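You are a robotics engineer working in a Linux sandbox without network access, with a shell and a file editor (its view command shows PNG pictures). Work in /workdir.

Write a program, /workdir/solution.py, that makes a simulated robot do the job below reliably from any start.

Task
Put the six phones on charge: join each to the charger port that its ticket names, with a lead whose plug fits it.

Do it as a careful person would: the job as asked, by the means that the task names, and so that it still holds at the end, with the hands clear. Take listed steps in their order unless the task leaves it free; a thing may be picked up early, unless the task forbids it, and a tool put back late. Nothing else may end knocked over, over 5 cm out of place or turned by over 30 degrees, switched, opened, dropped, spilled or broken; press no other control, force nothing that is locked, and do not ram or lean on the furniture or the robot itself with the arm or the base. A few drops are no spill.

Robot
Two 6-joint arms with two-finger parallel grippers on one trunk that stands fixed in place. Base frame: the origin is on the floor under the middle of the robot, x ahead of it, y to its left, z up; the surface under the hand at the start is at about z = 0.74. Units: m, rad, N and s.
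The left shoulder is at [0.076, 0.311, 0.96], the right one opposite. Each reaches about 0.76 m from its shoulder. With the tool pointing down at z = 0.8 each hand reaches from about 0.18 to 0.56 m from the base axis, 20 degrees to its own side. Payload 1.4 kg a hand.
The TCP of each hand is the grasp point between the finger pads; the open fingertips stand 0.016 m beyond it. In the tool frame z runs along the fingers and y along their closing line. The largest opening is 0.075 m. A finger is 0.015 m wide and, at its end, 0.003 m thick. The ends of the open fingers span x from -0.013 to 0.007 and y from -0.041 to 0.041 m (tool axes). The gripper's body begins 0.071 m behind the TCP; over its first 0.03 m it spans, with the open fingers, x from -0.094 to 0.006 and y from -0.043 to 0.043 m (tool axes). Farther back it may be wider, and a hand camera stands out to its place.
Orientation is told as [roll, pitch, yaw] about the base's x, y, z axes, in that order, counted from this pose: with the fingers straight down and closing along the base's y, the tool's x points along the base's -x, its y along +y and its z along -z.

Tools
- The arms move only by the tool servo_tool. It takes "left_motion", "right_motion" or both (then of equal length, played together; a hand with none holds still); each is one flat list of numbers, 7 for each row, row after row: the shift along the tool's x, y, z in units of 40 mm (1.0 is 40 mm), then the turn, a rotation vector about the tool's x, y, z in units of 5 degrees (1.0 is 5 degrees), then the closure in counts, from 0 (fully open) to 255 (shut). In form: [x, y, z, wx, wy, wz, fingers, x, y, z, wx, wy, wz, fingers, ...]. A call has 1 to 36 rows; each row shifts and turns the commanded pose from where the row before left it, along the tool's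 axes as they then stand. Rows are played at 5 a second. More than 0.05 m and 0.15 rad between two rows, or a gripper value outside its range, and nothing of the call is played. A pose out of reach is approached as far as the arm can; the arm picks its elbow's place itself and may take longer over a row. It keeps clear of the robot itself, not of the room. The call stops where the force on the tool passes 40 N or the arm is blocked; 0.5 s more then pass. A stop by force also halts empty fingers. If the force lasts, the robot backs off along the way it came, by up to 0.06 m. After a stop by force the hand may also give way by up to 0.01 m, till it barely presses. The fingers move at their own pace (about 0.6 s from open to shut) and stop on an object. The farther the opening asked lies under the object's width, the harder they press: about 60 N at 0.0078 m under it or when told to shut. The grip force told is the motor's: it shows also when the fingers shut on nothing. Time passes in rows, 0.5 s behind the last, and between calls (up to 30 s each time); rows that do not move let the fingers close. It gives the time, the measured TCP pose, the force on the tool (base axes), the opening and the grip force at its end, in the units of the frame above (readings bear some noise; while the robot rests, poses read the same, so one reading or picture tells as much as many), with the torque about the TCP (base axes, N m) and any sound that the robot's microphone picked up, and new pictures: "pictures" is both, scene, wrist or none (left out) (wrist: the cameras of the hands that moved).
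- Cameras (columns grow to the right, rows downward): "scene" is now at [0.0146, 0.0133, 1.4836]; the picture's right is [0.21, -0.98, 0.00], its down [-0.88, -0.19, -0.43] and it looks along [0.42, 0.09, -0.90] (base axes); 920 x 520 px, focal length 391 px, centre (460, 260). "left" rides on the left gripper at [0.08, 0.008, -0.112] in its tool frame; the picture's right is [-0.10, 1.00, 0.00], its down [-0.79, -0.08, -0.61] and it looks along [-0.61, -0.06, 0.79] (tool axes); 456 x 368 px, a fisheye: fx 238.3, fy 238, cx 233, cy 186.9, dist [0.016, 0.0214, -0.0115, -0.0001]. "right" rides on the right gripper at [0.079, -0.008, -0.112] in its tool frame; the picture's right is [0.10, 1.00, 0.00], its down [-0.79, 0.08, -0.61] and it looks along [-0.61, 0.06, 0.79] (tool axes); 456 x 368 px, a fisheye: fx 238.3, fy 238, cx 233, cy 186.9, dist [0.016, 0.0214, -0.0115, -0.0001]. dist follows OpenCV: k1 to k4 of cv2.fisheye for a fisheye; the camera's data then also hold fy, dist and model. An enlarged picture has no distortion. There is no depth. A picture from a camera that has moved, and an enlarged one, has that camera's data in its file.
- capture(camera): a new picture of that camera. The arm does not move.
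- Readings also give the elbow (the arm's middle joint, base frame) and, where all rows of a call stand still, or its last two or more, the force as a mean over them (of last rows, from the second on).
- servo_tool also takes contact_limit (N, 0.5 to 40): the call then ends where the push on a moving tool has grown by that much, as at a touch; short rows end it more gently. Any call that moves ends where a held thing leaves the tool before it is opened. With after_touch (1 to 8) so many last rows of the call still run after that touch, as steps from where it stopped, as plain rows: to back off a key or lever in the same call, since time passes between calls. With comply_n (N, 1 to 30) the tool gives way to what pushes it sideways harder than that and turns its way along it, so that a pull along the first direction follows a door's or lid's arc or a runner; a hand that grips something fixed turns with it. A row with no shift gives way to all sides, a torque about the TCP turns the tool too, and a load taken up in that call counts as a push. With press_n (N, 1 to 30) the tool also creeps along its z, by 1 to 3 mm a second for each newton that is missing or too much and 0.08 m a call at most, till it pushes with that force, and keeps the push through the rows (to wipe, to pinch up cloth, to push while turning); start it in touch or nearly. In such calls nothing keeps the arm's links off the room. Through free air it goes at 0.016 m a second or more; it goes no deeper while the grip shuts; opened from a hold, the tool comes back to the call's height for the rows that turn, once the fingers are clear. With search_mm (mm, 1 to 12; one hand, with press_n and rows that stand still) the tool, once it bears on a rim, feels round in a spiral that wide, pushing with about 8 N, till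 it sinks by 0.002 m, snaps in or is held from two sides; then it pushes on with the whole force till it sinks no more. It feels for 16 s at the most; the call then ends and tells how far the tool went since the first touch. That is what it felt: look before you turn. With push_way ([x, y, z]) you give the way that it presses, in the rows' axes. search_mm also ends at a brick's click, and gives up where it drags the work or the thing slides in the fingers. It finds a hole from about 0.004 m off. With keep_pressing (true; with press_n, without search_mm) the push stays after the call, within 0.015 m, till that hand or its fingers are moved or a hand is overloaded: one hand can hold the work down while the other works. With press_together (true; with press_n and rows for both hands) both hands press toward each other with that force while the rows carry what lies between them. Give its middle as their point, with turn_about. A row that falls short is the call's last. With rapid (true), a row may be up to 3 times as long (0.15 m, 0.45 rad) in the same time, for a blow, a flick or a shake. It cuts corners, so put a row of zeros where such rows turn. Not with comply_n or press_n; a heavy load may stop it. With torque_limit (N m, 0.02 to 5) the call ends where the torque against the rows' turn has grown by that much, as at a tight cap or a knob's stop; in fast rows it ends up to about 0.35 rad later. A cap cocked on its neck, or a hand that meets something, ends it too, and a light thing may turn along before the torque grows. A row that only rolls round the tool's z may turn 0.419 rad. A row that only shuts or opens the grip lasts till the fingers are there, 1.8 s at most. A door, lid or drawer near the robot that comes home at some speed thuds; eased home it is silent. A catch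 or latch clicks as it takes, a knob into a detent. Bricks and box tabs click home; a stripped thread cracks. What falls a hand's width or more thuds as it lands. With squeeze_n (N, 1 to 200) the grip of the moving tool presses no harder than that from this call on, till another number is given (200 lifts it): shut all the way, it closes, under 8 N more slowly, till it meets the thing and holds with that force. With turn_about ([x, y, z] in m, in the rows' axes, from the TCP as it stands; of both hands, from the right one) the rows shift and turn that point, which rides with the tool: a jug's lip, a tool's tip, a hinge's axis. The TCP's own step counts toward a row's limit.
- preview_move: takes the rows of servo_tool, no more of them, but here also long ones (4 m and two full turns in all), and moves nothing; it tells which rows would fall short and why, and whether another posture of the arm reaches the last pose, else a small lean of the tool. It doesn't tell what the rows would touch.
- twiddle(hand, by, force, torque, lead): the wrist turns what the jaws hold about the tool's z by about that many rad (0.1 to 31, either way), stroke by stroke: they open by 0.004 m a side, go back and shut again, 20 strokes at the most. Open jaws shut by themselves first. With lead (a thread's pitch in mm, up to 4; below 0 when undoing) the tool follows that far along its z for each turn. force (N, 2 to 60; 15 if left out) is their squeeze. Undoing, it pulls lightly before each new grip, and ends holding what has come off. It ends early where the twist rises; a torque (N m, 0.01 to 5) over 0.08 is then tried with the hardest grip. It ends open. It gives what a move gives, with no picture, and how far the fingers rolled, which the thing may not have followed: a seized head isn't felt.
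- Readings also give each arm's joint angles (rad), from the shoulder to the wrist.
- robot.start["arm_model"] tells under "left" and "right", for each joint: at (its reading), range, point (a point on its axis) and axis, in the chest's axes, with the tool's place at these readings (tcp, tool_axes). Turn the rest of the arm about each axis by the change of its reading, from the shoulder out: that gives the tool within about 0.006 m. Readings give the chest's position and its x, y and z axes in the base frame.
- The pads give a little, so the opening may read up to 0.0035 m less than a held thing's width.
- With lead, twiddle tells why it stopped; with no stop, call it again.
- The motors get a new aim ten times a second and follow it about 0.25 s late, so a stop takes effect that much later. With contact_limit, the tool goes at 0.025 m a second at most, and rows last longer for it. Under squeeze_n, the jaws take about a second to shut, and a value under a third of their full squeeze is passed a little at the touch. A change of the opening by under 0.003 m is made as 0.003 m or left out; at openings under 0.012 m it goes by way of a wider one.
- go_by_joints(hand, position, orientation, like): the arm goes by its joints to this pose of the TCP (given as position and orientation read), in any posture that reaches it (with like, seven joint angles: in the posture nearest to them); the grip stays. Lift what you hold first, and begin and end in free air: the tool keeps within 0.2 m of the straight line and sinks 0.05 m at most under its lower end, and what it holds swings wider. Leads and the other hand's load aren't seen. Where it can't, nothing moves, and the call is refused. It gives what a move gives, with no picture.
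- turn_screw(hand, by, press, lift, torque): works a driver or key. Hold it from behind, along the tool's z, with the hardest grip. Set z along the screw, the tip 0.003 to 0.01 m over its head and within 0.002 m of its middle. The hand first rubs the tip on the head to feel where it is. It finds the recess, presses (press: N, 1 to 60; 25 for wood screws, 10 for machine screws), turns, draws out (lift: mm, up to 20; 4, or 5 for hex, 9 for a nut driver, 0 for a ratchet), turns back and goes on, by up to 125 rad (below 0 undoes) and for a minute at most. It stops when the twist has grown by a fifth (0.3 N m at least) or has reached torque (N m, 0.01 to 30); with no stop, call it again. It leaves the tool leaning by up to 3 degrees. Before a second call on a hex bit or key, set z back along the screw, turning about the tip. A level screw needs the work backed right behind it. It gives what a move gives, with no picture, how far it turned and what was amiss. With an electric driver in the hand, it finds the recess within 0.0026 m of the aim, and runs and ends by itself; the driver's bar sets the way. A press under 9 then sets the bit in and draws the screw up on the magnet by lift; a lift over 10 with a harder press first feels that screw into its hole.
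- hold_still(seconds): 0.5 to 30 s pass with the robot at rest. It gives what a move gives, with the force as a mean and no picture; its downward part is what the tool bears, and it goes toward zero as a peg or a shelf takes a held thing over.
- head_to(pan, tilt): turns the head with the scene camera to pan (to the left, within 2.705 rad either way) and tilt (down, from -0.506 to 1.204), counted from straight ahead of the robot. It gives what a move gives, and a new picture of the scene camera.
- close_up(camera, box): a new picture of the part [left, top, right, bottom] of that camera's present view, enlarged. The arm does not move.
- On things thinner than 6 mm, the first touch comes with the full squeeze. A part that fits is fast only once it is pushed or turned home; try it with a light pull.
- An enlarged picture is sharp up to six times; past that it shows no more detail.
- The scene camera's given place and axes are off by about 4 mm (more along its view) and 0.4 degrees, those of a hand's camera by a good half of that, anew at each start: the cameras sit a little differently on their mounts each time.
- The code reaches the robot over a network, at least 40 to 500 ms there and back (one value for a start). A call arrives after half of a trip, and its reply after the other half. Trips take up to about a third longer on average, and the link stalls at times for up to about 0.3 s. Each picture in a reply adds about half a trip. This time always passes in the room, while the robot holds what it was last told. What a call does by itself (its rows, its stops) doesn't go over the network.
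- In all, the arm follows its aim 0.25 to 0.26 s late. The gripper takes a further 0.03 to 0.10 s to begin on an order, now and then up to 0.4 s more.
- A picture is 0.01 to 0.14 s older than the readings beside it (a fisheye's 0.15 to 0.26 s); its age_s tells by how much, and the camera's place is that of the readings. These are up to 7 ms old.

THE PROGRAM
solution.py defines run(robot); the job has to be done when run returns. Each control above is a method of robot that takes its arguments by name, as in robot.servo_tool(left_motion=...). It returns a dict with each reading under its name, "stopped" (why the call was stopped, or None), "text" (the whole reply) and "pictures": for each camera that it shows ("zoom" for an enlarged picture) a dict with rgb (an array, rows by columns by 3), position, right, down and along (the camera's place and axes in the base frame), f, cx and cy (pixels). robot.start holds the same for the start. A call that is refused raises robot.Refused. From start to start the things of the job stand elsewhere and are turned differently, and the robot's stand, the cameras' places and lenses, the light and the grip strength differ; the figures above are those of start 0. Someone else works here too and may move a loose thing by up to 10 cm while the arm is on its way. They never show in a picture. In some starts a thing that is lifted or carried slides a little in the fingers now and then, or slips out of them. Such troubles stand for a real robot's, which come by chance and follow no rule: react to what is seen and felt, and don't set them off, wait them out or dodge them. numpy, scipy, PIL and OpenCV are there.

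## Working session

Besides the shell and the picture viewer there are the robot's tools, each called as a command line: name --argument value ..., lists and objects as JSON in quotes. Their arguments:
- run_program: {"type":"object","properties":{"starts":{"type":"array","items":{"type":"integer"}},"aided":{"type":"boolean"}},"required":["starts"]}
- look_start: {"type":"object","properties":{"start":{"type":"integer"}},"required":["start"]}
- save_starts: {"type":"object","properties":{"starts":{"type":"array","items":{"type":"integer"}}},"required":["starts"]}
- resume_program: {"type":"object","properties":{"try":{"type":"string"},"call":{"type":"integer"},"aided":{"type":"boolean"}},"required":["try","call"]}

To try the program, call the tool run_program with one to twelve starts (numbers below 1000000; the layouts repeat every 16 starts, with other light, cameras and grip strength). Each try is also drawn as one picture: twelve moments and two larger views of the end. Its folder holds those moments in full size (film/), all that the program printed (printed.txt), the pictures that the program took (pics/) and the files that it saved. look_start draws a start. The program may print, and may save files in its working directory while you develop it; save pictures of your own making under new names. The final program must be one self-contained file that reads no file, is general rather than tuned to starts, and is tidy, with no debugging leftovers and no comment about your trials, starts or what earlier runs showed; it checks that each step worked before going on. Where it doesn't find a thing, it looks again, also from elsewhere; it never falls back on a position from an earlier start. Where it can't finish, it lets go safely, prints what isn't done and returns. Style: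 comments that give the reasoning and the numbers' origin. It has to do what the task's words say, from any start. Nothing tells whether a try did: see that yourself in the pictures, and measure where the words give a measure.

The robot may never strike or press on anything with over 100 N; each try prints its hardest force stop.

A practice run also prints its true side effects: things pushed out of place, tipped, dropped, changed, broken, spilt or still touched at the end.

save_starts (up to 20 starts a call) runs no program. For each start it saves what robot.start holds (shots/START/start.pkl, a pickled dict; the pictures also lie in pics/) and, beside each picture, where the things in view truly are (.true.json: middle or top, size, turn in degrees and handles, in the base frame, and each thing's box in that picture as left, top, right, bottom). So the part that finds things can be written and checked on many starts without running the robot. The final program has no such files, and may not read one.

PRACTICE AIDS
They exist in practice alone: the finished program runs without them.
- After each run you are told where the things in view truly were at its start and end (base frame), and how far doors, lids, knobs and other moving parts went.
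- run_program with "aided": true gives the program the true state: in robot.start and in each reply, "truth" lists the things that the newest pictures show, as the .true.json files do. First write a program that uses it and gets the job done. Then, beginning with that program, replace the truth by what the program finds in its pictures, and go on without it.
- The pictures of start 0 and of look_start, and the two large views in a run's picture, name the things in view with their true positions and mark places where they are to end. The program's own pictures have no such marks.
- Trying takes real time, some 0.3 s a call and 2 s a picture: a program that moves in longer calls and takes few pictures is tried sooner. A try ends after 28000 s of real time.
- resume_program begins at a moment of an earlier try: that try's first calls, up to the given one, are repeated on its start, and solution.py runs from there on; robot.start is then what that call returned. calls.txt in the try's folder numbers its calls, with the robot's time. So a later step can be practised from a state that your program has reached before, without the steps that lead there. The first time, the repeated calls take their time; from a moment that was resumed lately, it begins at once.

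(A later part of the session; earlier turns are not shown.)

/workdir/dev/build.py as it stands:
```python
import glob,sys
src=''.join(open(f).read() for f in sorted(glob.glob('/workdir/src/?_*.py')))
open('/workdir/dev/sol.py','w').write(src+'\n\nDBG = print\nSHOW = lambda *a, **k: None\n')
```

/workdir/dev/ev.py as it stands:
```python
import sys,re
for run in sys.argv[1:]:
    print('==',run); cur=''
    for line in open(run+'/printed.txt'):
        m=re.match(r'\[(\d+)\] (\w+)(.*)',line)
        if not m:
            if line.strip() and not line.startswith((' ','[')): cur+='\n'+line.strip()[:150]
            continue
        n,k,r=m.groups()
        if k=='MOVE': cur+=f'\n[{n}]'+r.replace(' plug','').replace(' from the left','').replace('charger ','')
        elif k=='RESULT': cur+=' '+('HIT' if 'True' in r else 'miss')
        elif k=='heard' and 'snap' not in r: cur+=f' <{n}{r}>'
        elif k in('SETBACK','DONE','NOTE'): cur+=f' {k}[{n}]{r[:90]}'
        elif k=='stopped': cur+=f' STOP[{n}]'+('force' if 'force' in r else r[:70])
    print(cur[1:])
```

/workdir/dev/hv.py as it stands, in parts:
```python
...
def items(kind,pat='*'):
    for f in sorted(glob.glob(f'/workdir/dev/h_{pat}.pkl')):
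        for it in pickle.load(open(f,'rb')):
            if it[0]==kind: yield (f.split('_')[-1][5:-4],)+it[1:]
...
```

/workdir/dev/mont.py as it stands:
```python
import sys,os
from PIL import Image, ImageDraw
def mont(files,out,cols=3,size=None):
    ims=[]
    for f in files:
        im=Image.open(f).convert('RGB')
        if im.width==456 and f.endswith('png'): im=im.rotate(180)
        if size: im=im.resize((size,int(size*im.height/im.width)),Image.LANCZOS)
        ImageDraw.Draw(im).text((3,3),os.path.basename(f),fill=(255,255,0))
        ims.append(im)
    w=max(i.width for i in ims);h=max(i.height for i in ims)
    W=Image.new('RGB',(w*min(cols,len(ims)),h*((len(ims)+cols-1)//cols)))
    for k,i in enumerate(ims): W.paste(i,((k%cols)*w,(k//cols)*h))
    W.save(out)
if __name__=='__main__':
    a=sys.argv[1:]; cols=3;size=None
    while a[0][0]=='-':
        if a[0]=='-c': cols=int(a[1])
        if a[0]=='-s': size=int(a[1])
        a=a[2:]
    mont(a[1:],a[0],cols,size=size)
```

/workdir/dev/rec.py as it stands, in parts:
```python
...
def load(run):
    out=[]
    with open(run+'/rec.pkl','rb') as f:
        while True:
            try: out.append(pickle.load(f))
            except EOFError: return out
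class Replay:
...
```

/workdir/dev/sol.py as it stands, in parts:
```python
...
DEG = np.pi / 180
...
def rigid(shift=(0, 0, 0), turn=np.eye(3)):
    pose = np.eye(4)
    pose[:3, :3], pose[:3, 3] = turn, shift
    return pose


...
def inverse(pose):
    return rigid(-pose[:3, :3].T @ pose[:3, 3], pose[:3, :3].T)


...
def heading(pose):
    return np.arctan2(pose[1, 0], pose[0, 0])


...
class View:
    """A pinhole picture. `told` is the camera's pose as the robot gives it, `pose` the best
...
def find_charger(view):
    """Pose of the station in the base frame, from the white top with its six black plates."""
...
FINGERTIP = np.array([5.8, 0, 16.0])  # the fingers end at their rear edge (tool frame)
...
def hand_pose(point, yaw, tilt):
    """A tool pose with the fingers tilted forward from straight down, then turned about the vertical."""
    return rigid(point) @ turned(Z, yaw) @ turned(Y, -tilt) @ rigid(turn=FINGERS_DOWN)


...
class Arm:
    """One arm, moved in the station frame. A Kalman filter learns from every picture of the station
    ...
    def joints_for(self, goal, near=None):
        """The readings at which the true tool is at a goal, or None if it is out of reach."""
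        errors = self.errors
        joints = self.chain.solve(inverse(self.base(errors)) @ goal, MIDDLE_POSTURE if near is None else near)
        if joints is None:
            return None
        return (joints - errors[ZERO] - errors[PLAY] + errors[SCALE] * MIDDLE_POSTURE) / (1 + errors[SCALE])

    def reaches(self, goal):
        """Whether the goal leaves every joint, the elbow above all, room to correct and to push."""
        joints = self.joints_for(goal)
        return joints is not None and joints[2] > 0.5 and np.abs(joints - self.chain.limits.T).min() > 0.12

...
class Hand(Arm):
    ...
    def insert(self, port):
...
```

```bash
cd /workdir && ls runs | tail -8; python3 dev/ev.py runs/025_*; cat dev/dbg.py dev/rec.py dev/hv.py dev/t17.py; ls runs/025_start3 runs/025_start3/ov | head -30
```

```text
021_start3
022_start3
023_start3
024_start3
025_start0
025_start1
025_start2
025_start3
== runs/025_start0
[37] yellow small [ -45. -228.    3.] -22 phone 5 ['right'] HIT
[74] brown pin [-133. -152.    4.] -12 phone 6 ['right'] HIT
[111] white wide [-57. -40.   5.] -15 port 1 ['left'] HIT
[148] pink small [-131.   26.    4.] -31 phone 3 ['left'] HIT
[185] white small [-80. -66.   4.] -43 phone 4 ['right'] HIT
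[222] black wide [-32. 322.   4.] -8 port 4 ['left'] HIT
[259] teal small [-70. 183.   3.] 35 phone 1 ['left'] HIT
[296] yellow wide [ -31. -189.    5.] -21 port 5 ['right'] HIT
[333] pink wide [-41.  53.   5.] -50 port 6 ['left'] SETBACK[345] out of reach
[353] brown wide [-124. -115.    5.] 26 port 3 ['right', 'left'] SETBACK[365] out of reach
[373] black pin [-33. 272.   4.] 44 phone 2 ['left'] miss HIT
[430] teal wide [-100.  176.    5.] -71 port 2 ['left'] HIT
[467] pink wide [-36.  55.   5.] -47 port 6 ['left'] SETBACK[479] out of reach STOP[480]force
Traceback (most recent call last):
sol.Setback: out of reach
During handling of the above exception, another exception occurred:
Traceback (most recent call last):
sol.Setback: the arm was stopped
== runs/025_start1
[37] pink wide [-51. 155.   5.] -3 port 6 ['left'] SETBACK[49] out of reach
[57] yellow wide [ -84. -260.    5.] -8 port 5 ['right'] HIT
[94] white wide [-95.   2.   5.] -17 port 1 ['left'] HIT
[131] brown wide [-122. -151.    5.] 18 port 3 ['right'] SETBACK[143] out of reach
[151] yellow small [ -83. -302.    3.] -20 phone 5 ['right'] HIT
[188] black pin [-101.  246.    4.] 28 phone 2 ['left'] HIT
[223] brown wide [-122. -153.    5.] 15 port 3 ['right', 'left'] SETBACK[235] out of reach
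[243] white small [-103.  -40.    3.] -10 phone 4 ['right'] HIT
[280] pink wide [-53. 156.   5.] -2 port 6 ['left'] SETBACK[292] out of reach
[300] pink wide [-54. 156.   5.] -2 port 6 ['left'] DONE[300] 5
T 305.89750957489014
== runs/025_start2
[37] teal small [-86. 169.   3.] 9 phone 1 ['left'] miss HIT
[94] pink small [-94.  68.   3.] -3 phone 3 ['left'] HIT
[131] white wide [-79.  -6.   5.] -22 port 1 ['left'] HIT
[168] white small [-93. -44.   4.] -37 phone 4 ['right'] HIT
[205] pink wide [-64. 113.   5.] -36 port 6 ['left'] SETBACK[217] out of reach
[225] brown pin [ -66. -236.    4.] 33 phone 6 ['right'] HIT
[262] black wide [-77. 326.   5.] -32 port 4 ['left'] SETBACK[266] the black wide plug is not where it was seen
[270] yellow wide [-132. -265.    5.] -20 port 5 ['right'] HIT
[307] brown wide [ -27. -213.    5.] 25 port 3 ['right'] SETBACK[319] out of reach
[327] teal wide [-82. 215.   4.] -49 port 2 ['left'] HIT
[364] yellow small [-142. -307.    3.] -15 phone 5 ['right'] HIT
[401] brown wide [ -23. -217.    5.] 27 port 3 ['right'] SETBACK[413] out of reach
[421] pink wide [-64. 114.   5.] -28 port 6 ['left'] SETBACK[433] out of reach
[441] black wide [-85. 331.   4.] -34 port 4 ['left'] <454 pop> HIT
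[478] black pin [-73. 253.   4.] 49 phone 2 ['left'] miss miss HIT
[556] brown wide [ -23. -219.    5.] 36 port 3 ['right'] DONE[556] 10
T 596.526976108551
== runs/025_start3
[37] white small [-66. -65.   3.] -16 phone 4 ['right'] HIT
[74] pink wide [-117.   66.    5.] 13 port 6 ['right', 'left'] HIT
[111] brown pin [-173. -144.    4.] -30 phone 6 ['right'] HIT
[148] white wide [-45. -23.   5.] -19 port 1 ['left'] HIT
[185] black pin [-44. 331.   4.] 1 phone 2 ['left'] HIT
[222] yellow wide [-137. -231.    5.] 33 port 5 ['right'] HIT
[259] yellow small [ -74. -296.    3.] -13 phone 5 ['right'] HIT
[296] brown wide [-136.  -80.    5.] 1 port 3 ['right', 'left'] SETBACK[308] out of reach
[316] teal wide [-76. 179.   5.] -23 port 2 ['left'] HIT
[353] teal small [-55. 128.   3.] 41 phone 1 ['left'] miss HIT
[410] black wide [-47. 372.   5.] 2 port 4 ['left'] miss HIT
[467] pink small [-99.  66.   4.] 60 phone 3 ['left'] miss miss miss miss SETBACK[561] the pink small plug does not go into phone 3 from the left
[569] brown wide [-162.   20.    5.] 60 port 3 ['right'] SETBACK[581] out of reach
[589] pink small [-88.  59.   4.] -6 phone 3 ['left'] miss HIT
[646] brown wide [-149.   41.    4.] 65 port 3 ['right'] DONE[646] 11
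T 751.362752199173
"""Overlays and logs (development only)."""
import sol, cv2, numpy as np, os
from sol import *
np.set_printoptions(precision=2,suppress=True,linewidth=200)
state=dict(robot=None,dir='ov',save=True,verbose=True)
def n(): return getattr(state['robot'],'n',0)
def dbg(*a): print(f'[{n()}]',*a)
def save(tag,im,flip):
    if not state['save']: return
    os.makedirs(state['dir'],exist_ok=True)
    im=im.clip(0,255).astype(np.uint8)
    if flip: im=im[::-1,::-1]
    k=0
    while os.path.exists(f"{state['dir']}/{n():04d}{'abcdefghijklmnopqrstuvwxyz'[k%26]*(1+k//26)}_{tag}.jpg"): k+=1
    cv2.imwrite(f"{state['dir']}/{n():04d}{'abcdefghijklmnopqrstuvwxyz'[k%26]*(1+k//26)}_{tag}.jpg",im[...,::-1],[cv2.IMWRITE_JPEG_QUALITY,93,cv2.IMWRITE_JPEG_SAMPLING_FACTOR,cv2.IMWRITE_JPEG_SAMPLING_FACTOR_444])
def dots(im,uv,col,r=1.0):
    for u,v in uv:
        if abs(u)<5000 and abs(v)<5000: cv2.circle(im,(int(round(u*8)),int(round(v*8))),int(r*8),col,-1,cv2.LINE_AA,3)
def show(tag,*a):
    if tag=='locate':
        arm,view,station,hidden,before,doubt,count,share=a
        tp=arm.pose[:3,3]; d=view.pose@inverse(before); S=np.c_[np.eye(3),np.cross(tp,np.eye(3))]
        if state['verbose']: dbg('locate',arm.side,'at',tp.round(0),'n',count,'share %.2f'%share,'d',carry(d,tp)-tp,as_six(d)[3:]/DEG,'sig',np.sqrt(np.diag(S@doubt@S.T)))
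        im=view.rgb.clip(0,255).astype(np.uint8); m=view.cover(arm.fingers()+list(hidden))
        cv2.drawContours(im,cv2.findContours(m,cv2.RETR_LIST,cv2.CHAIN_APPROX_NONE)[0],-1,(0,200,255),1)
        dots(im,view.project(station.edges()[:,:3]),(255,0,255)); save('loc',im,True)
    elif tag=='plug':
        view,pose,pts,agree=a
        if view.size[0]>500 and not state.get('scene'): return
        im=view.rgb.clip(0,255).astype(np.uint8); uv=view.project(carry(pose,pts))
        if len(pts): dots(im,uv[agree],(0,255,0),.7); dots(im,uv[~agree],(255,0,0),.7)
        save('plug',im,view.size[0]<500)
    elif tag=='image': save(a[0],a[1],False)
def install(robot,**kw):
    state.update(robot=robot,**kw); sol.DBG=dbg; sol.SHOW=show
"""Recorder / replayer of robot calls (development only)."""
import pickle, cv2, numpy as np
def pack(r):
    r=dict(r); ps={}
    for k,p in (r.get('pictures') or {}).items():
        p=dict(p); p['rgb']=cv2.imencode('.png',np.ascontiguousarray(p['rgb']),[cv2.IMWRITE_PNG_COMPRESSION,1])[1].tobytes(); ps[k]=p
    r['pictures']=ps; return r
def unpack(r):
    r=dict(r); ps={}
    for k,p in r['pictures'].items():
        p=dict(p); p['rgb']=cv2.imdecode(np.frombuffer(p['rgb'],np.uint8),1); ps[k]=p
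    r['pictures']=ps; return r
class Rec:
    def __init__(s,robot):
        s.robot=robot; s.start=robot.start; s.Refused=robot.Refused; s.f=open('rec.pkl','wb'); s.n=0; s.last=robot.start
        pickle.dump(('start',{},pack(robot.start)),s.f)
    def __getattr__(s,name):
        def call(**kw):
            r=getattr(s.robot,name)(**kw); s.n+=1; s.last=r
            pickle.dump((name,kw,pack(r)),s.f); s.f.flush(); return r
        return call
def load(run):
    out=[]
    with open(run+'/rec.pkl','rb') as f:
        while True:
            try: out.append(pickle.load(f))
            except EOFError: return out
class Replay:
    class Refused(Exception): pass
    def __init__(s,run): s.log=load(run); s.start=unpack(s.log[0][2]); s.n=0; s.last=s.start
    def __getattr__(s,name):
        def call(**kw):
            s.n+=1
            if s.n>=len(s.log): raise SystemExit('end of record')
            if s.log[s.n][0]!=name: raise SystemExit(f'diverged at {s.n}: {name} vs {s.log[s.n][0]}')
            s.last=unpack(s.log[s.n][2]); return s.last
        return call
import pickle,glob,cv2,numpy as np,sol
def view(d):
    v=sol.View.__new__(sol.View); v.rgb=cv2.imdecode(d['png'],1).astype(np.float32)
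    for k in('f','centre','size','pose','told'): setattr(v,k,d[k])
    return v
def items(kind,pat='*'):
    for f in sorted(glob.glob(f'/workdir/dev/h_{pat}.pkl')):
        for it in pickle.load(open(f,'rb')):
            if it[0]==kind: yield (f.split('_')[-1][5:-4],)+it[1:]
def table(it):
    run,n,views,ports,tickets=it
    st=sol.Station(); st.tickets=tickets
    for name,kind,y,colour in ports[:6]:
        p=sol.Port(name,kind,y); p.colour=colour; st.phones.append(p)
    for p,q in zip(st.charger,ports[6:]): p.colour=q[3]
    return sol.Table([view(v) for v in views],st)
import sys,time; sys.path.insert(0,'dev')
import sol,hv; from sol import *
np.set_printoptions(precision=1,suppress=True,linewidth=200)
ims=[]
K={'black':'pin','brown':'pin'}
for it in hv.items('table'):
    if (it[0],it[1]) not in [('0',37),('0',467),('2',37),('2',441),('3',410),('3',646),('1',300),('2',478)]: continue
    t=time.time(); T=hv.table(it); t=time.time()-t
    im=(flatten(T.views,T.PLAN)/T.mat*100).clip(0,255).astype(np.uint8)
    m=np.zeros_like(im)
    for c in COLOURS: m=np.maximum(m,(T.masks[c][...,None]*np.array(COLOURS[c])*(140 if c!='black' else 250)).astype(np.uint8))
    s=''
    for c in COLOURS:
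        have=[p.kind for p in T.station.filled() if p.colour==c]
        for k in ('wide',K.get(c,'small')):
            if k in have: continue
            f=T.sightings(c,k); s+=f' {c[:3]}/{k[0]}:'+','.join('%.2f'%p.quality for p in f[:2])
            if f:
                for x in(im,m): cv2.arrowedLine(x,tuple(T.cells(f[0].middle).astype(int).tolist()),tuple(T.cells(carry(f[0].pose,20*X)).astype(int).tolist()),(255,0,0),1)
    print(it[0],it[1],'%.1fs'%t,s)
    for p in T.station.filled():
        q=T.at_port(p,p.colour); print('   ',p.colour[:3],p.kind[0],'%.2f'%q.quality,'x%.1f a%.0f'%(q.pose[0,3],heading(q.pose)/DEG),end='')
    print()
    ims.append(np.hstack([im[150:,100:-100][::-1,::-1],m[150:,100:-100][::-1,::-1]]))
cv2.imwrite('v/a.png',np.vstack(ims)[...,::-1])
runs/025_start3:
calls.txt
film
film.png
ov
pics
printed.txt
rec.pkl
solution.py

runs/025_start3/ov:
0011a_loc.jpg
0013a_loc.jpg
0014a_loc.jpg
0014a_tip.jpg
0014b_tip.jpg
0016a_loc.jpg
0018a_loc.jpg
0020a_loc.jpg
0024a_loc.jpg
0026a_loc.jpg
0027a_loc.jpg
0027a_tip.jpg
0027b_tip.jpg
0029a_loc.jpg
0031a_loc.jpg
0033a_loc.jpg
0037a_plan.jpg
0040a_loc.jpg
0041a_plug.jpg
```

```bash
cd /workdir && mkdir -p v && python3 dev/mont.py -c 2 v/a.png runs/025_start3/ov/0037a_plan.jpg runs/025_start3/ov/0316a_plan.jpg runs/025_start3/ov/0646a_plan.jpg runs/025_start2/ov/0037a_plan.jpg runs/025_start2/ov/0262a_plan.jpg runs/025_start2/ov/0556a_plan.jpg runs/025_start0/ov/0037a_plan.jpg runs/025_start0/ov/0467a_plan.jpg
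```

```text
(no output)
```

View /workdir/v/a.png

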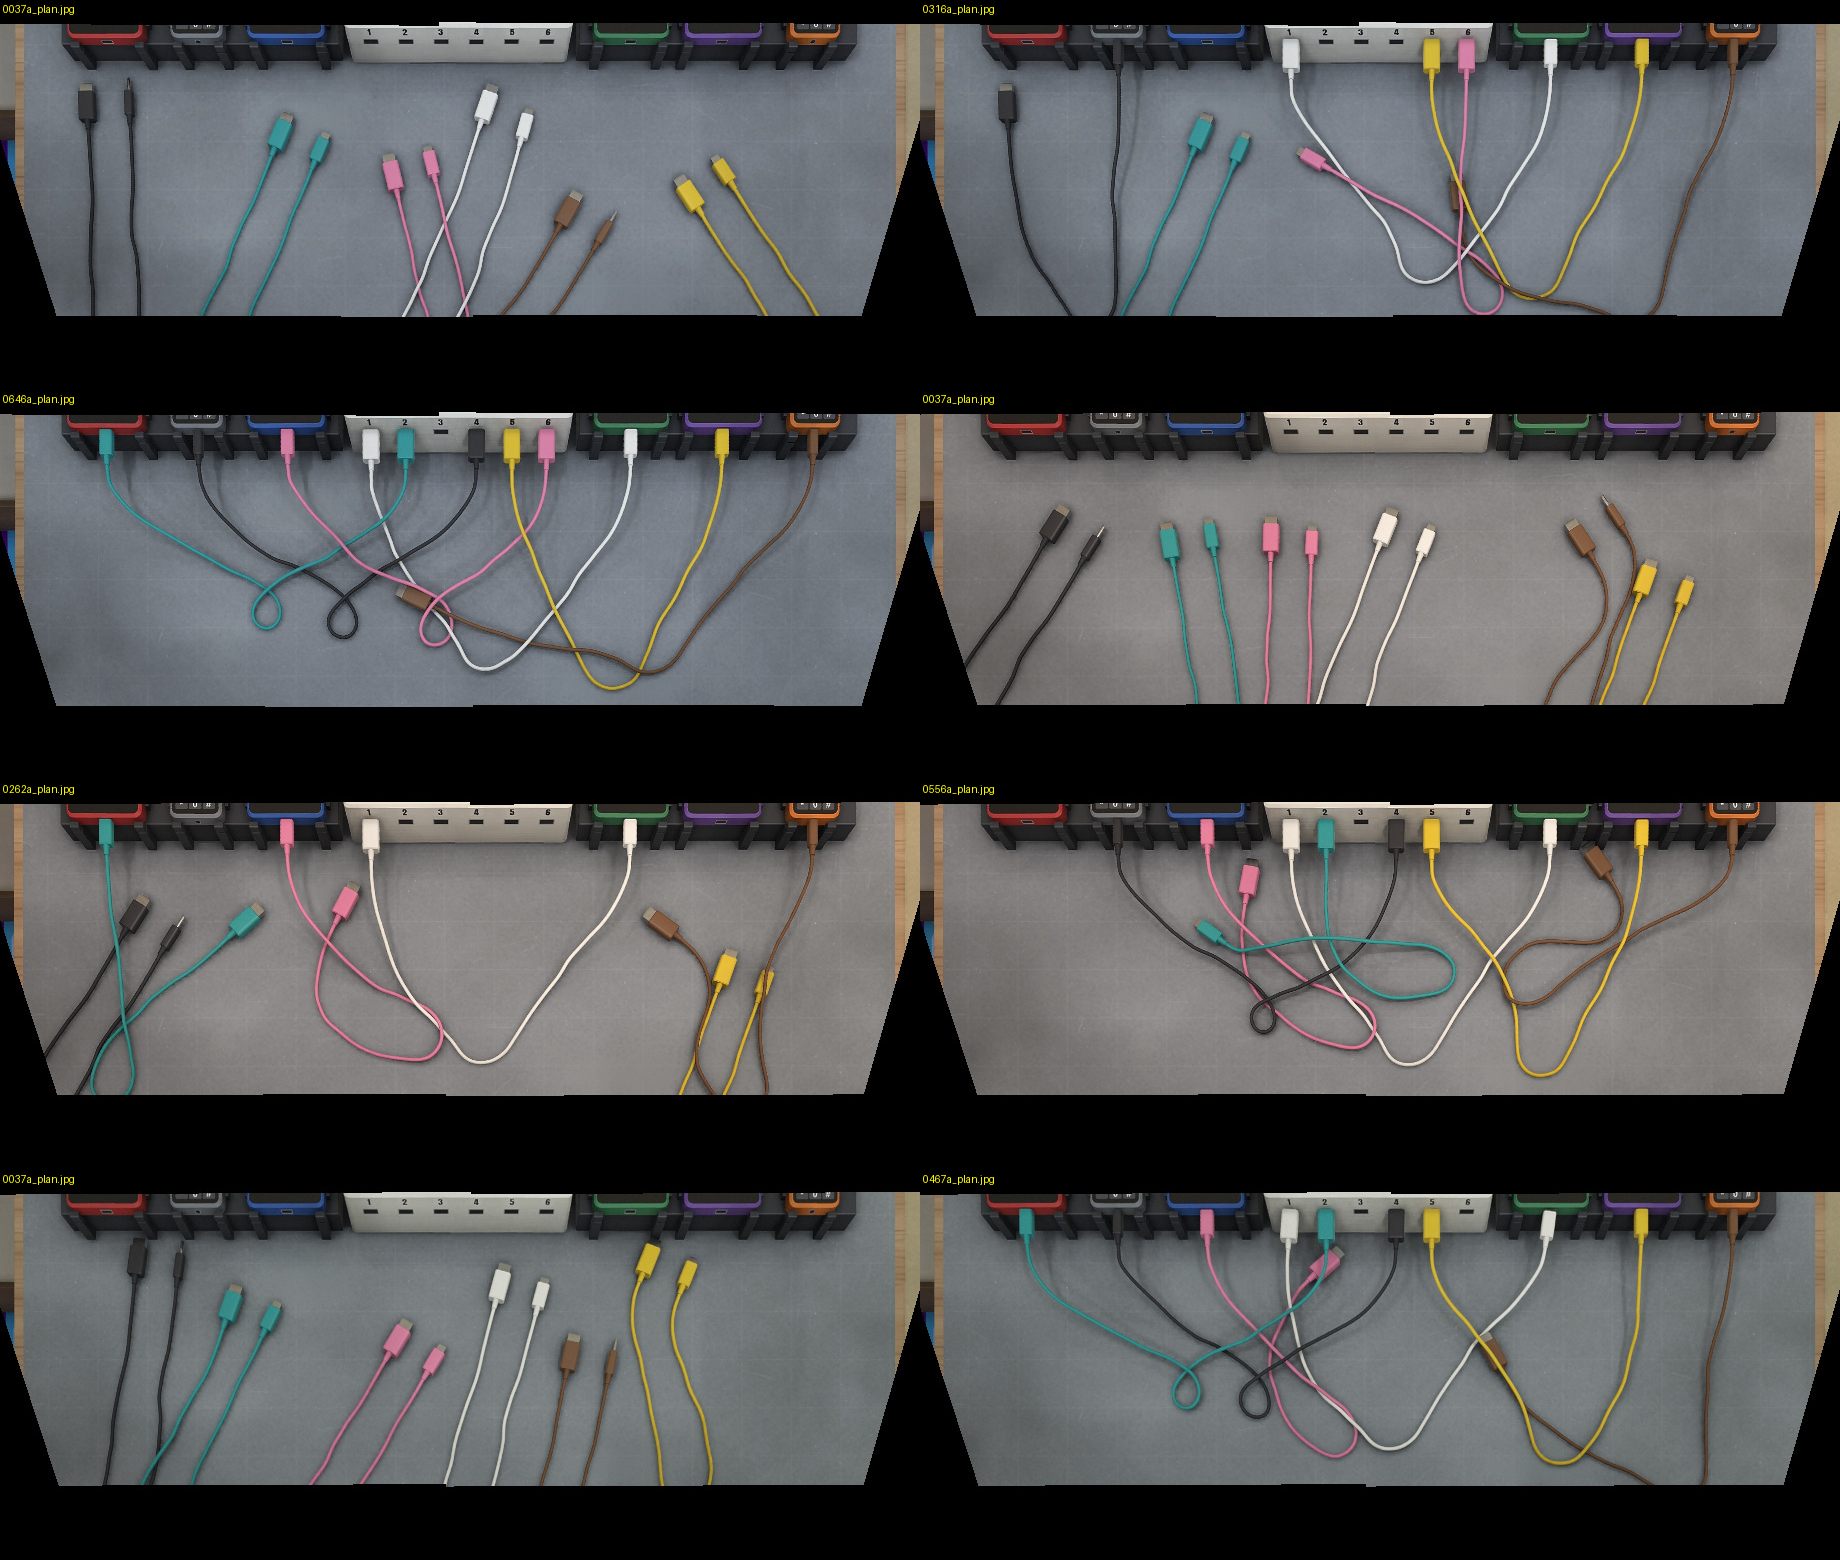

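```bash
cd /workdir && cat dev/att.py; python3 dev/att.py runs/025_start3 runs/025_start2 | cut -c1-210; cat dev/t15.py
```

```text
import sys,re,numpy as np
def vec(s): return [float(v) for v in re.search(r'\[([^\]]*)\]',s)[1].split()]
for run in sys.argv[1:]:
    for line in open(run+'/printed.txt'):
        m=re.match(r'\[(\d+)\] (\w+)(.*)',line)
        if not m: continue
        n,k,r=m.groups()
        if k=='MOVE': w=r.split(); name=w[0][:3]+' '+w[1][:3]+' '+re.search(r'(port|phone) \d',r)[0].replace('phone ','ph').replace('port ','c')+' '+r.split("['")[-1][0]
        elif k=='before': S=[]
        elif k=='scrub': S.append(vec(r))
        elif k=='RESULT':
            S=np.array(S); f=vec(r)
            print(run[-2:],n.rjust(4),name.ljust(14),'HIT ' if 'True' in r else 'miss','end %5.1f %4.1f %4.1f'%tuple(f),'| z',' '.join('%.1f'%v for v in S[:,2]),'| y %.1f %.1f'%(np.median(S[::2,1]),np.median(S[1::2,1]) if len(S)>1 else 0),'| x %.1f %.1f'%(S[:2,0].mean(),S[-2:,0].mean()))
t3   66 whi sma ph4 r  HIT  end   6.3 -0.6  0.8 | z -0.3 0.5 0.1 0.5 0.5 0.4 0.9 0.8 1.3 | y 2.6 -1.3 | x 0.7 1.0
t3  103 pin wid c6 r   HIT  end   9.8 -0.9 -0.7 | z -0.8 0.3 -0.7 0.2 -0.3 0.3 -0.1 0.4 0.2 | y 2.1 -2.3 | x 1.7 1.8
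t3  140 bro pin ph6 r  HIT  end  13.6  0.1  1.4 | z -0.2 -0.1 -0.1 1.0 1.4 1.8 2.8 3.1 3.3 | y 3.3 -1.7 | x 0.6 2.9
t3  177 whi wid c1 l   HIT  end   9.8 -1.9  0.2 | z 0.6 -0.1 1.3 0.9 1.0 0.7 1.1 1.3 1.3 | y 2.4 -1.6 | x 2.4 2.8
t3  214 bla pin ph2 l  HIT  end  14.1 -3.0  3.9 | z 0.8 2.3 2.1 2.5 2.6 2.6 3.0 3.1 3.2 | y 1.6 -3.5 | x 2.6 3.5
t3  251 yel wid c5 r   HIT  end   9.8 -0.9 -0.3 | z -0.2 -0.8 -1.5 0.1 -0.7 0.2 0.4 0.4 0.5 | y 0.9 -2.8 | x 1.4 2.2
t3  288 yel sma ph5 r  HIT  end   6.4 -0.5  0.2 | z -1.4 -0.6 -0.7 0.7 0.7 1.4 1.2 1.4 1.9 | y 2.1 -2.5 | x 0.2 0.9
t3  345 tea wid c2 l   HIT  end  10.2  0.3  0.3 | z 0.0 -0.8 -0.0 0.8 1.5 1.5 1.6 1.7 1.5 | y 2.4 -1.6 | x 1.1 2.5
t3  382 tea sma ph1 l  miss end   0.2 -1.6 -0.6 | z -1.0 -0.1 -0.6 0.1 0.1 0.0 0.5 0.6 1.1 | y 0.9 -3.2 | x 0.8 1.0
t3  402 tea sma ph1 l  HIT  end   6.1  1.1  0.9 | z -1.0 -0.3 -0.9 -0.1 -0.4 0.0 1.1 1.6 2.2 1.9 | y 2.0 -2.9 | x 0.3 0.9
t3  439 bla wid c4 l   miss end   6.8  0.8  3.1 | z -0.4 -0.3 -1.2 -1.9 -0.7 4.8 4.6 3.4 4.5 | y 1.4 -1.5 | x 1.2 3.0
t3  459 bla wid c4 l   HIT  end   9.4  0.7  0.8 | z -1.1 -2.2 -3.0 -0.9 0.5 1.2 2.3 1.6 2.1 1.1 | y 1.6 -2.4 | x 0.8 2.2
t3  496 pin sma ph3 l  miss end   0.8 -0.4 -2.5 | z -3.6 -4.6 -2.9 -2.6 -2.0 -1.4 1.1 1.4 1.3 | y 1.3 -2.4 | x -3.5 1.8
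t3  516 pin sma ph3 l  miss end  -3.9  0.5 -4.8 | z -3.2 -4.6 -3.3 -3.0 -2.9 -2.7 -2.4 -2.1 -1.9 -1.7 | y 1.1 -3.2 | x -3.6 -2.6
t3  537 pin sma ph3 l  miss end   0.1 -0.5 -2.5 | z -3.5 -4.3 -2.9 -3.6 -2.6 -2.3 -2.2 -1.1 -1.3 -0.5 4.2 | y 1.4 -3.0 | x -3.7 -0.3
t3  559 pin sma ph3 l  miss end   0.8 -1.3 -2.0 | z -3.7 -4.8 -3.7 -3.5 -3.2 -2.2 -2.2 -1.6 -1.4 -0.8 -1.0 3.8 | y 1.7 -3.7 | x -3.5 -0.6
t3  618 pin sma ph3 l  miss end  -1.1 -0.5 -2.7 | z -2.2 -2.6 -1.7 -1.4 -1.2 -0.5 -0.3 0.1 0.1 | y 2.3 -2.0 | x -0.5 -0.1
t3  638 pin sma ph3 l  HIT  end   5.6 -0.6  1.1 | z -1.1 -1.8 -0.9 -1.1 -0.8 -0.4 -0.2 3.7 3.1 2.9 | y 1.7 -3.2 | x -0.6 0.1
t2   66 tea sma ph1 l  miss end  -0.5 -2.2 -0.8 | z -1.2 -1.3 -0.8 -0.5 0.0 -0.3 -0.1 0.2 0.5 | y 1.6 -3.0 | x 0.1 0.5
t2   86 tea sma ph1 l  HIT  end   6.0  1.0  0.3 | z -1.9 -1.0 -1.3 -0.4 -0.3 0.4 1.8 1.9 2.0 1.9 | y 2.9 -1.9 | x -0.4 0.5
t2  123 pin sma ph3 l  HIT  end   6.2 -0.2  0.7 | z -0.8 -1.8 -0.3 -0.8 0.1 -0.1 0.4 1.2 1.5 | y 1.4 -2.9 | x 0.2 0.7
t2  160 whi wid c1 l   HIT  end   9.2 -0.4 -0.1 | z -0.4 -1.1 0.7 0.4 0.7 1.0 0.9 1.2 0.8 | y 2.3 -1.5 | x 0.7 1.6
t2  197 whi sma ph4 r  HIT  end   5.4 -0.4 -0.1 | z -1.7 -1.0 -1.5 -0.9 -0.7 -0.5 -0.2 0.1 0.7 | y 2.7 -1.0 | x -0.7 -0.5
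t2  254 bro pin ph6 r  HIT  end  13.5 -0.8  3.3 | z -1.8 -0.6 -0.5 0.1 0.1 3.2 3.0 3.4 3.5 | y 3.1 -2.0 | x 0.6 3.1
t2  299 yel wid c5 r   HIT  end   8.1 -1.2  0.3 | z 0.1 0.6 -0.2 0.7 -0.2 0.6 -0.1 0.9 0.2 | y 1.9 -2.0 | x 0.3 0.7
t2  356 tea wid c2 l   HIT  end   9.7  1.2  0.7 | z -0.2 0.0 1.1 0.6 1.8 0.9 1.8 0.6 1.9 | y 2.3 -1.6 | x 0.4 1.5
t2  393 yel sma ph5 r  HIT  end   6.9 -0.9  0.8 | z -1.4 -0.8 -0.4 -0.2 0.7 0.7 1.2 1.1 1.4 | y 1.9 -2.7 | x 0.9 1.4
t2  470 bla wid c4 l   HIT  end   9.4  0.7 -0.2 | z -0.3 -1.3 -1.6 -1.1 -1.9 -0.2 1.3 0.7 1.5 | y 2.0 -1.9 | x 1.1 1.6
t2  507 bla pin ph2 l  miss end  -0.8 -0.5 -4.0 | z -1.4 -1.4 -0.8 -0.7 -0.1 0.0 0.2 0.3 0.8 | y 2.5 -2.8 | x -0.5 -0.2
t2  527 bla pin ph2 l  miss end  -0.2  0.7 -6.1 | z -1.6 -1.6 -0.5 -0.8 -0.2 -0.2 -0.2 0.1 0.3 0.8 | y 2.1 -3.0 | x -0.4 -0.1
t2  548 bla pin ph2 l  HIT  end  12.7 -1.1  1.5 | z -0.7 -1.4 -0.9 -0.7 -0.6 -0.1 -0.3 0.0 0.1 1.1 4.5 | y 3.1 -2.9 | x -0.4 0.7
import sys; sys.path.insert(0,'dev')
import sol,hv,dbg,shutil; from sol import *
class R: n=0
shutil.rmtree('v/ov',ignore_errors=True); dbg.install(R,dir='v/ov')
k=0
for run,n,v,mat,colour,kind,guess,doubt,reaches,hidden,r,tool,side in hv.items('fit'):
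    if not hidden: k=0; continue
    k+=1
    if k!=2: continue
    R.n=int(run)*1000+n; v=hv.view(v); sh=SHAPES[kind]
    flat=tool@rigid(FINGERTIP)@rigid(turn=FINGERS_DOWN)@turned(Y,TILT)
    def show(p):
        q=inverse(flat)@p; return np.r_[carry(q,sh.middle)+(sh.length*(.5-GRIP_AT),0,-sh.height/2),as_six(q)[3:]/DEG,carry(q,X*sh.tip)[2]-sh.height/2]
    p,c,share=fit_plug(v,mat,colour,kind,guess,spread((4,.3,3),(3,5,1.5)),(4,2.5,1.5,.8,.5,.5),hidden,True)
    np.set_printoptions(precision=1,suppress=True,linewidth=200,formatter={'float':'{:5.1f}'.format})
    print(R.n,side[0],colour[:3],kind[:3],'old %.2f'%r[2],show(r[0]),'new %.2f'%share,show(p),'sd',np.sqrt(np.diag(c))[[0,2]])
```

```bash
cd /workdir && python3 dev/build.py && python3 dev/t15.py | cut -c1-20,72-150 | awk '{print}' | head -60
```

```text
51 r yel sma old 0.9.99 [  3.5  -0.2   0.1   0.1  -0.1   0.7   0.1] sd [  1.7   0.8]
88 r bro pin old 0.8.86 [  2.7  -0.2  -0.1   0.4   0.3  -0.0  -0.2] sd [  2.0   0.9]
125 l whi wid old 0.0.90 [  2.4   0.1   0.4   0.2  -1.9   0.6   1.2] sd [  1.3   0.7]
162 l pin sma old 0.0.92 [  2.6   0.0   1.0  -0.2   0.7  -0.5   0.8] sd [  1.8   0.8]
199 r whi sma old 0.0.95 [  5.3  -0.3  -0.2   0.2  -0.0   1.1  -0.2] sd [  2.0   0.9]
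236 l bla wid old 0.0.94 [ -0.7   0.1   0.2  -0.2   0.7   0.1  -0.1] sd [  1.3   0.6]
273 l tea sma old 1.1.00 [  1.9   0.0   0.3  -0.0   0.4  -0.2   0.1] sd [  1.7   0.8]
310 r yel wid old 0.0.95 [  1.9  -0.2   0.2  -0.0  -0.1  -0.1   0.2] sd [  1.3   0.6]
387 l bla pin old 0.0.94 [  2.1   0.1   0.2  -0.6   0.4   0.2   0.0] sd [  2.0   0.9]
444 l tea wid old 0.0.88 [  1.1   0.1  -0.8   3.3   2.6  -0.9  -1.8] sd [  1.4   0.6]
1071 r yel wid old 0 0.94 [ -0.0  -0.2   0.1   0.4   0.2  -0.1   0.0] sd [  1.2   0.6]
1108 l whi wid old 0 0.88 [  4.6   0.0   0.5   0.0  -2.4   0.4   1.5] sd [  1.4   0.7]
1165 r yel sma old 1 0.99 [  3.8  -0.2   1.1  -0.0  -0.0   0.8   1.1] sd [  1.8   0.8]
1202 l bla pin old 0 0.94 [  2.8   0.1   0.4  -0.6  -0.2   0.1   0.6] sd [  2.1   1.0]
1257 r whi sma old 0 0.92 [  2.4  -0.2   0.1   0.4   0.1   0.6   0.1] sd [  1.8   0.9]
2051 l tea sma old 0 0.93 [  3.0  -0.0   0.0   0.2   0.2  -0.4  -0.0] sd [  1.8   0.8]
2108 l pin sma old 0 0.93 [  2.6  -0.0   0.5   0.2   0.5  -0.3   0.3] sd [  1.7   0.8]
2145 l whi wid old 0 0.96 [  2.9  -0.2  -0.8   2.1  -0.3  -0.4  -0.7] sd [  1.4   0.6]
2182 r whi sma old 0 0.87 [  3.7  -0.3  -1.0   0.1   0.1   0.7  -1.0] sd [  1.8   0.9]
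2239 r bro pin old 0 0.92 [  3.0  -0.2  -0.1   0.4  -0.0   0.1  -0.1] sd [  2.1   1.0]
2284 r yel wid old 0 0.94 [  1.4  -0.1  -1.5   2.0   0.4   0.8  -1.6] sd [  1.3   0.6]
2341 l tea wid old 0 0.76 [  0.9  -0.0  -0.4   0.4   0.5  -0.0  -0.6] sd [  1.3   0.6]
2378 r yel sma old 0 0.99 [  7.2  -0.1  -0.0  -0.0  -0.7   0.4   0.2] sd [  1.8   0.8]
2455 l bla wid old 0 0.64 [  3.7   0.1   0.3   0.2   0.2  -0.0   0.3] sd [  1.4   0.8]
2492 l bla pin old 0 0.93 [  1.6   0.1  -0.2  -0.7   0.2   0.4  -0.3] sd [  2.0   0.9]
3051 r whi sma old 0 0.92 [  4.2  -0.3  -0.2   0.6   0.1   0.9  -0.3] sd [  1.9   0.8]
3088 r pin wid old 0 0.93 [  2.4  -0.2   0.2  -0.5  -1.1   0.6   0.6] sd [  1.3   0.6]
3125 r bro pin old 0 0.92 [  3.9  -0.3  -0.1   0.5   0.1   0.3  -0.1] sd [  2.1   0.9]
3162 l whi wid old 0 0.87 [  2.1   0.0   0.4   2.6  -2.5   0.2   1.4] sd [  1.3   0.7]
3199 l bla pin old 0 0.89 [  2.0   0.1   0.0  -0.4   0.2   0.1  -0.1] sd [  2.0   0.9]
3236 r yel wid old 0 0.94 [  1.4  -0.2  -0.1  -0.1   0.3   0.2  -0.2] sd [  1.3   0.6]
3273 r yel sma old 1 1.00 [  2.8  -0.2   0.1   0.2  -0.1   0.5   0.1] sd [  1.7   0.8]
3330 l tea wid old 0 0.65 [  1.6  -0.0  -0.1   0.2   0.3  -0.0  -0.2] sd [  1.3   0.7]
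3367 l tea sma old 0 0.99 [  4.5   0.0  -0.2   0.1   0.4  -0.5  -0.3] sd [  1.8   0.8]
3424 l bla wid old 0 0.95 [ -1.6   0.1   0.3   0.1   0.5   0.5   0.1] sd [  1.2   0.6]
3481 l pin sma old 0 1.00 [  3.8   0.2  -0.7   2.1   2.2  -0.9  -1.4] sd [  2.0   0.9]
3603 l pin sma old 0 0.95 [  1.8  -0.0   2.2   0.2   9.4  -0.4  -0.7] sd [  2.0   0.6]
```

```bash
cd /workdir && cat > dev/t18.py <<'EOF'
import sys; sys.path.insert(0,'dev')
import sol,rec; from sol import *
R=rec.Replay('runs/025_start3')
for side in('left','right'):
    a=Arm(R,side); a.foot=inverse(rigid((540,0,740)))
    print(side)
    for x,t in((-80,5),(-105,10),(-105,15),(-120,20),(-140,30)):
        ys=[y for y in range(-400,401,10) if a.reaches(hand_pose((x,y,70),0,t*DEG))]
        print('  stage',x,t,min(ys),max(ys))
    ys=[y for y in range(-400,401,10) if a.reaches(hand_pose((-18,y,42),0,30*DEG))]; print('  port',min(ys),max(ys))
    if side=='left':
      for x in(-30,-100,-200,-280):
        s=''
        for yaw in(-120,-90,-60,-30,0,30,60,90,120):
            ys=[y for y in range(-400,521,20) if all(a.reaches(hand_pose((x,y,z),yaw*DEG,30*DEG)) for z in(17,110))]
            s+=f' {yaw}:'+(f'{min(ys)}..{max(ys)}' if ys else '-')
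        print('  grasp',x,s)
EOF
python3 dev/t18.py
```

```text
left
  stage -80 5 0 400
  stage -105 10 -60 400
  stage -105 15 -80 400
  stage -120 20 -110 400
  stage -140 30 -160 400
  port -70 400
  grasp -30  -120:- -90:-40..400 -60:-80..520 -30:-80..520 0:-60..520 30:0..520 60:80..520 90:200..520 120:-
  grasp -100  -120:-60..160 -90:-120..380 -60:-160..520 -30:-140..520 0:-120..520 30:-60..520 60:20..520 90:220..520 120:440..520
  grasp -200  -120:-160..180 -90:-200..340 -60:-220..520 -30:-200..520 0:-160..520 30:-120..520 60:60..520 90:260..520 120:420..520
  grasp -280  -120:-220..200 -90:-260..320 -60:-260..460 -30:-240..520 0:-200..520 30:-140..520 60:140..520 90:280..520 120:400..520
right
  stage -80 5 -400 0
  stage -105 10 -400 60
  stage -105 15 -400 80
  stage -120 20 -400 110
  stage -140 30 -400 150
  port -400 70
```

```bash
cd /workdir && cat > dev/t19.py <<'EOF'
import sys,json,glob,pickle; sys.path.insert(0,'dev')
import sol,rec; from sol import *
np.set_printoptions(precision=2,suppress=True,linewidth=200)
for s in range(16):
    st=pickle.load(open(f'shots/{s}/start.pkl','rb'))
    class R: start=st
    tr=json.load(open(glob.glob(f'shots/{s}/pics/*scene.true.json')[0]))
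    tr=tr if isinstance(tr,list) else tr.get('things',tr)
    if s==0: print([ (t['name']) for t in tr][:40]); print(tr[0])
    ch=[t for t in tr if 'charger' in t['name']][0]
    print(s,{k:v for k,v in ch.items() if k not in('name','box')})
EOF
python3 dev/t19.py | cut -c1-260
```

```text
['white lead', 'white wide plug', 'white small plug', 'black lead', 'black wide plug', 'black pin plug', 'yellow lead', 'yellow wide plug', 'yellow small plug', 'teal lead', 'teal wide plug', 'teal small plug', 'pink lead', 'pink wide plug', 'pink small plug',
{'name': 'white lead', 'centre': [0.346, -0.005, 0.742], 'corners': [[0.464, -0.015, 0.744], [0.25, 0.038, 0.742], [0.245, 0.009, 0.742], [0.456, -0.056, 0.744]], 'top_z': 0.744, 'box': [469, 228, 533, 321]}Traceback (most recent call last):
  File "/workdir/dev/t19.py", line 10, in <module>
    ch=[t for t in tr if 'charger' in t['name']][0]
       ~~~~~~~~~~~~~~~~~~~~~~~~~~~~~~~~~~~~~~~~~^^^
IndexError: list index out of range
```

```bash
cd /workdir && cat > dev/t19.py <<'EOF'
import sys,json,glob,pickle; sys.path.insert(0,'dev')
import sol,rec; from sol import *
np.set_printoptions(precision=2,suppress=True,linewidth=200)
for s in range(16):
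    st=pickle.load(open(f'shots/{s}/start.pkl','rb'))
    class R: start=st
    pose=find_charger(View(st['pictures']['scene']))
    if pose is None: print(s,None); continue
    out=''
    for side,sg in(('left',1),('right',-1)):
        a=Arm(R,side); a.foot=inverse(pose)
        for t in (30,35,40):
            j=a.joints_for(hand_pose((-18,-85*sg,26),0,t*DEG)@rigid(-FINGERTIP)); out+=' %s'%('-' if j is None else '%.2f'%j[2])
        out+=' |'
    print(s,pose[:3,3].round(),'%.1f'%(heading(pose)/DEG),out)
print(a.chain.limits.T, a.chain.points)
EOF
python3 dev/t19.py | cut -c1-260
```

```text
0 [540.  24. 740.] 0.0  0.70 0.93 1.10 | - - 0.66 |
1 [536.  20. 740.] 0.0  0.70 0.93 1.10 | - 0.38 0.75 |
2 [536.  22. 740.] 0.0  0.72 0.94 1.11 | - - 0.72 |
3 [542.  18. 740.] 0.0  0.59 0.86 1.04 | - - 0.71 |
4 [540.  22. 740.] 0.0  0.67 0.91 1.08 | - - 0.68 |
5 None
6 [540.  24. 740.] 0.0  0.70 0.93 1.10 | - - 0.65 |
7 [540.  22. 740.] 0.0  0.68 0.92 1.09 | - - 0.68 |
8 [538.  12. 740.] 0.0  0.56 0.84 1.03 | - 0.53 0.82 |
9 [538.  18. 740.] 0.0  0.65 0.90 1.07 | - 0.37 0.75 |
10 None
11 [538.  16. 740.] 0.0  0.62 0.88 1.06 | - 0.44 0.78 |
12 [536.  28. 740.] 0.0  0.78 0.99 1.15 | - - 0.64 |
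13 [ 802. -116.  740.] 2.0  - - - | - - - |
14 [546.  28. 740.] 0.0  0.67 0.91 1.09 | - - 0.49 |
15 [546.  26. 740.] 0.0  0.64 0.89 1.07 | - - 0.54 |
[[-2.58 -1.54  0.03 -1.54  0.03 -2.06]
 [ 3.02  2.06  3.05  1.54  3.11  2.06]] [[  59.94 -299.91  919.  ]
 [  77.64 -290.72  959.9 ]
 [ 116.25 -270.72 1220.3 ]
 [ 339.77 -154.97 1237.2 ]
 [ 374.87 -136.77 1163.2 ]
 [ 339.67 -154.67 1127.9 ]]
```

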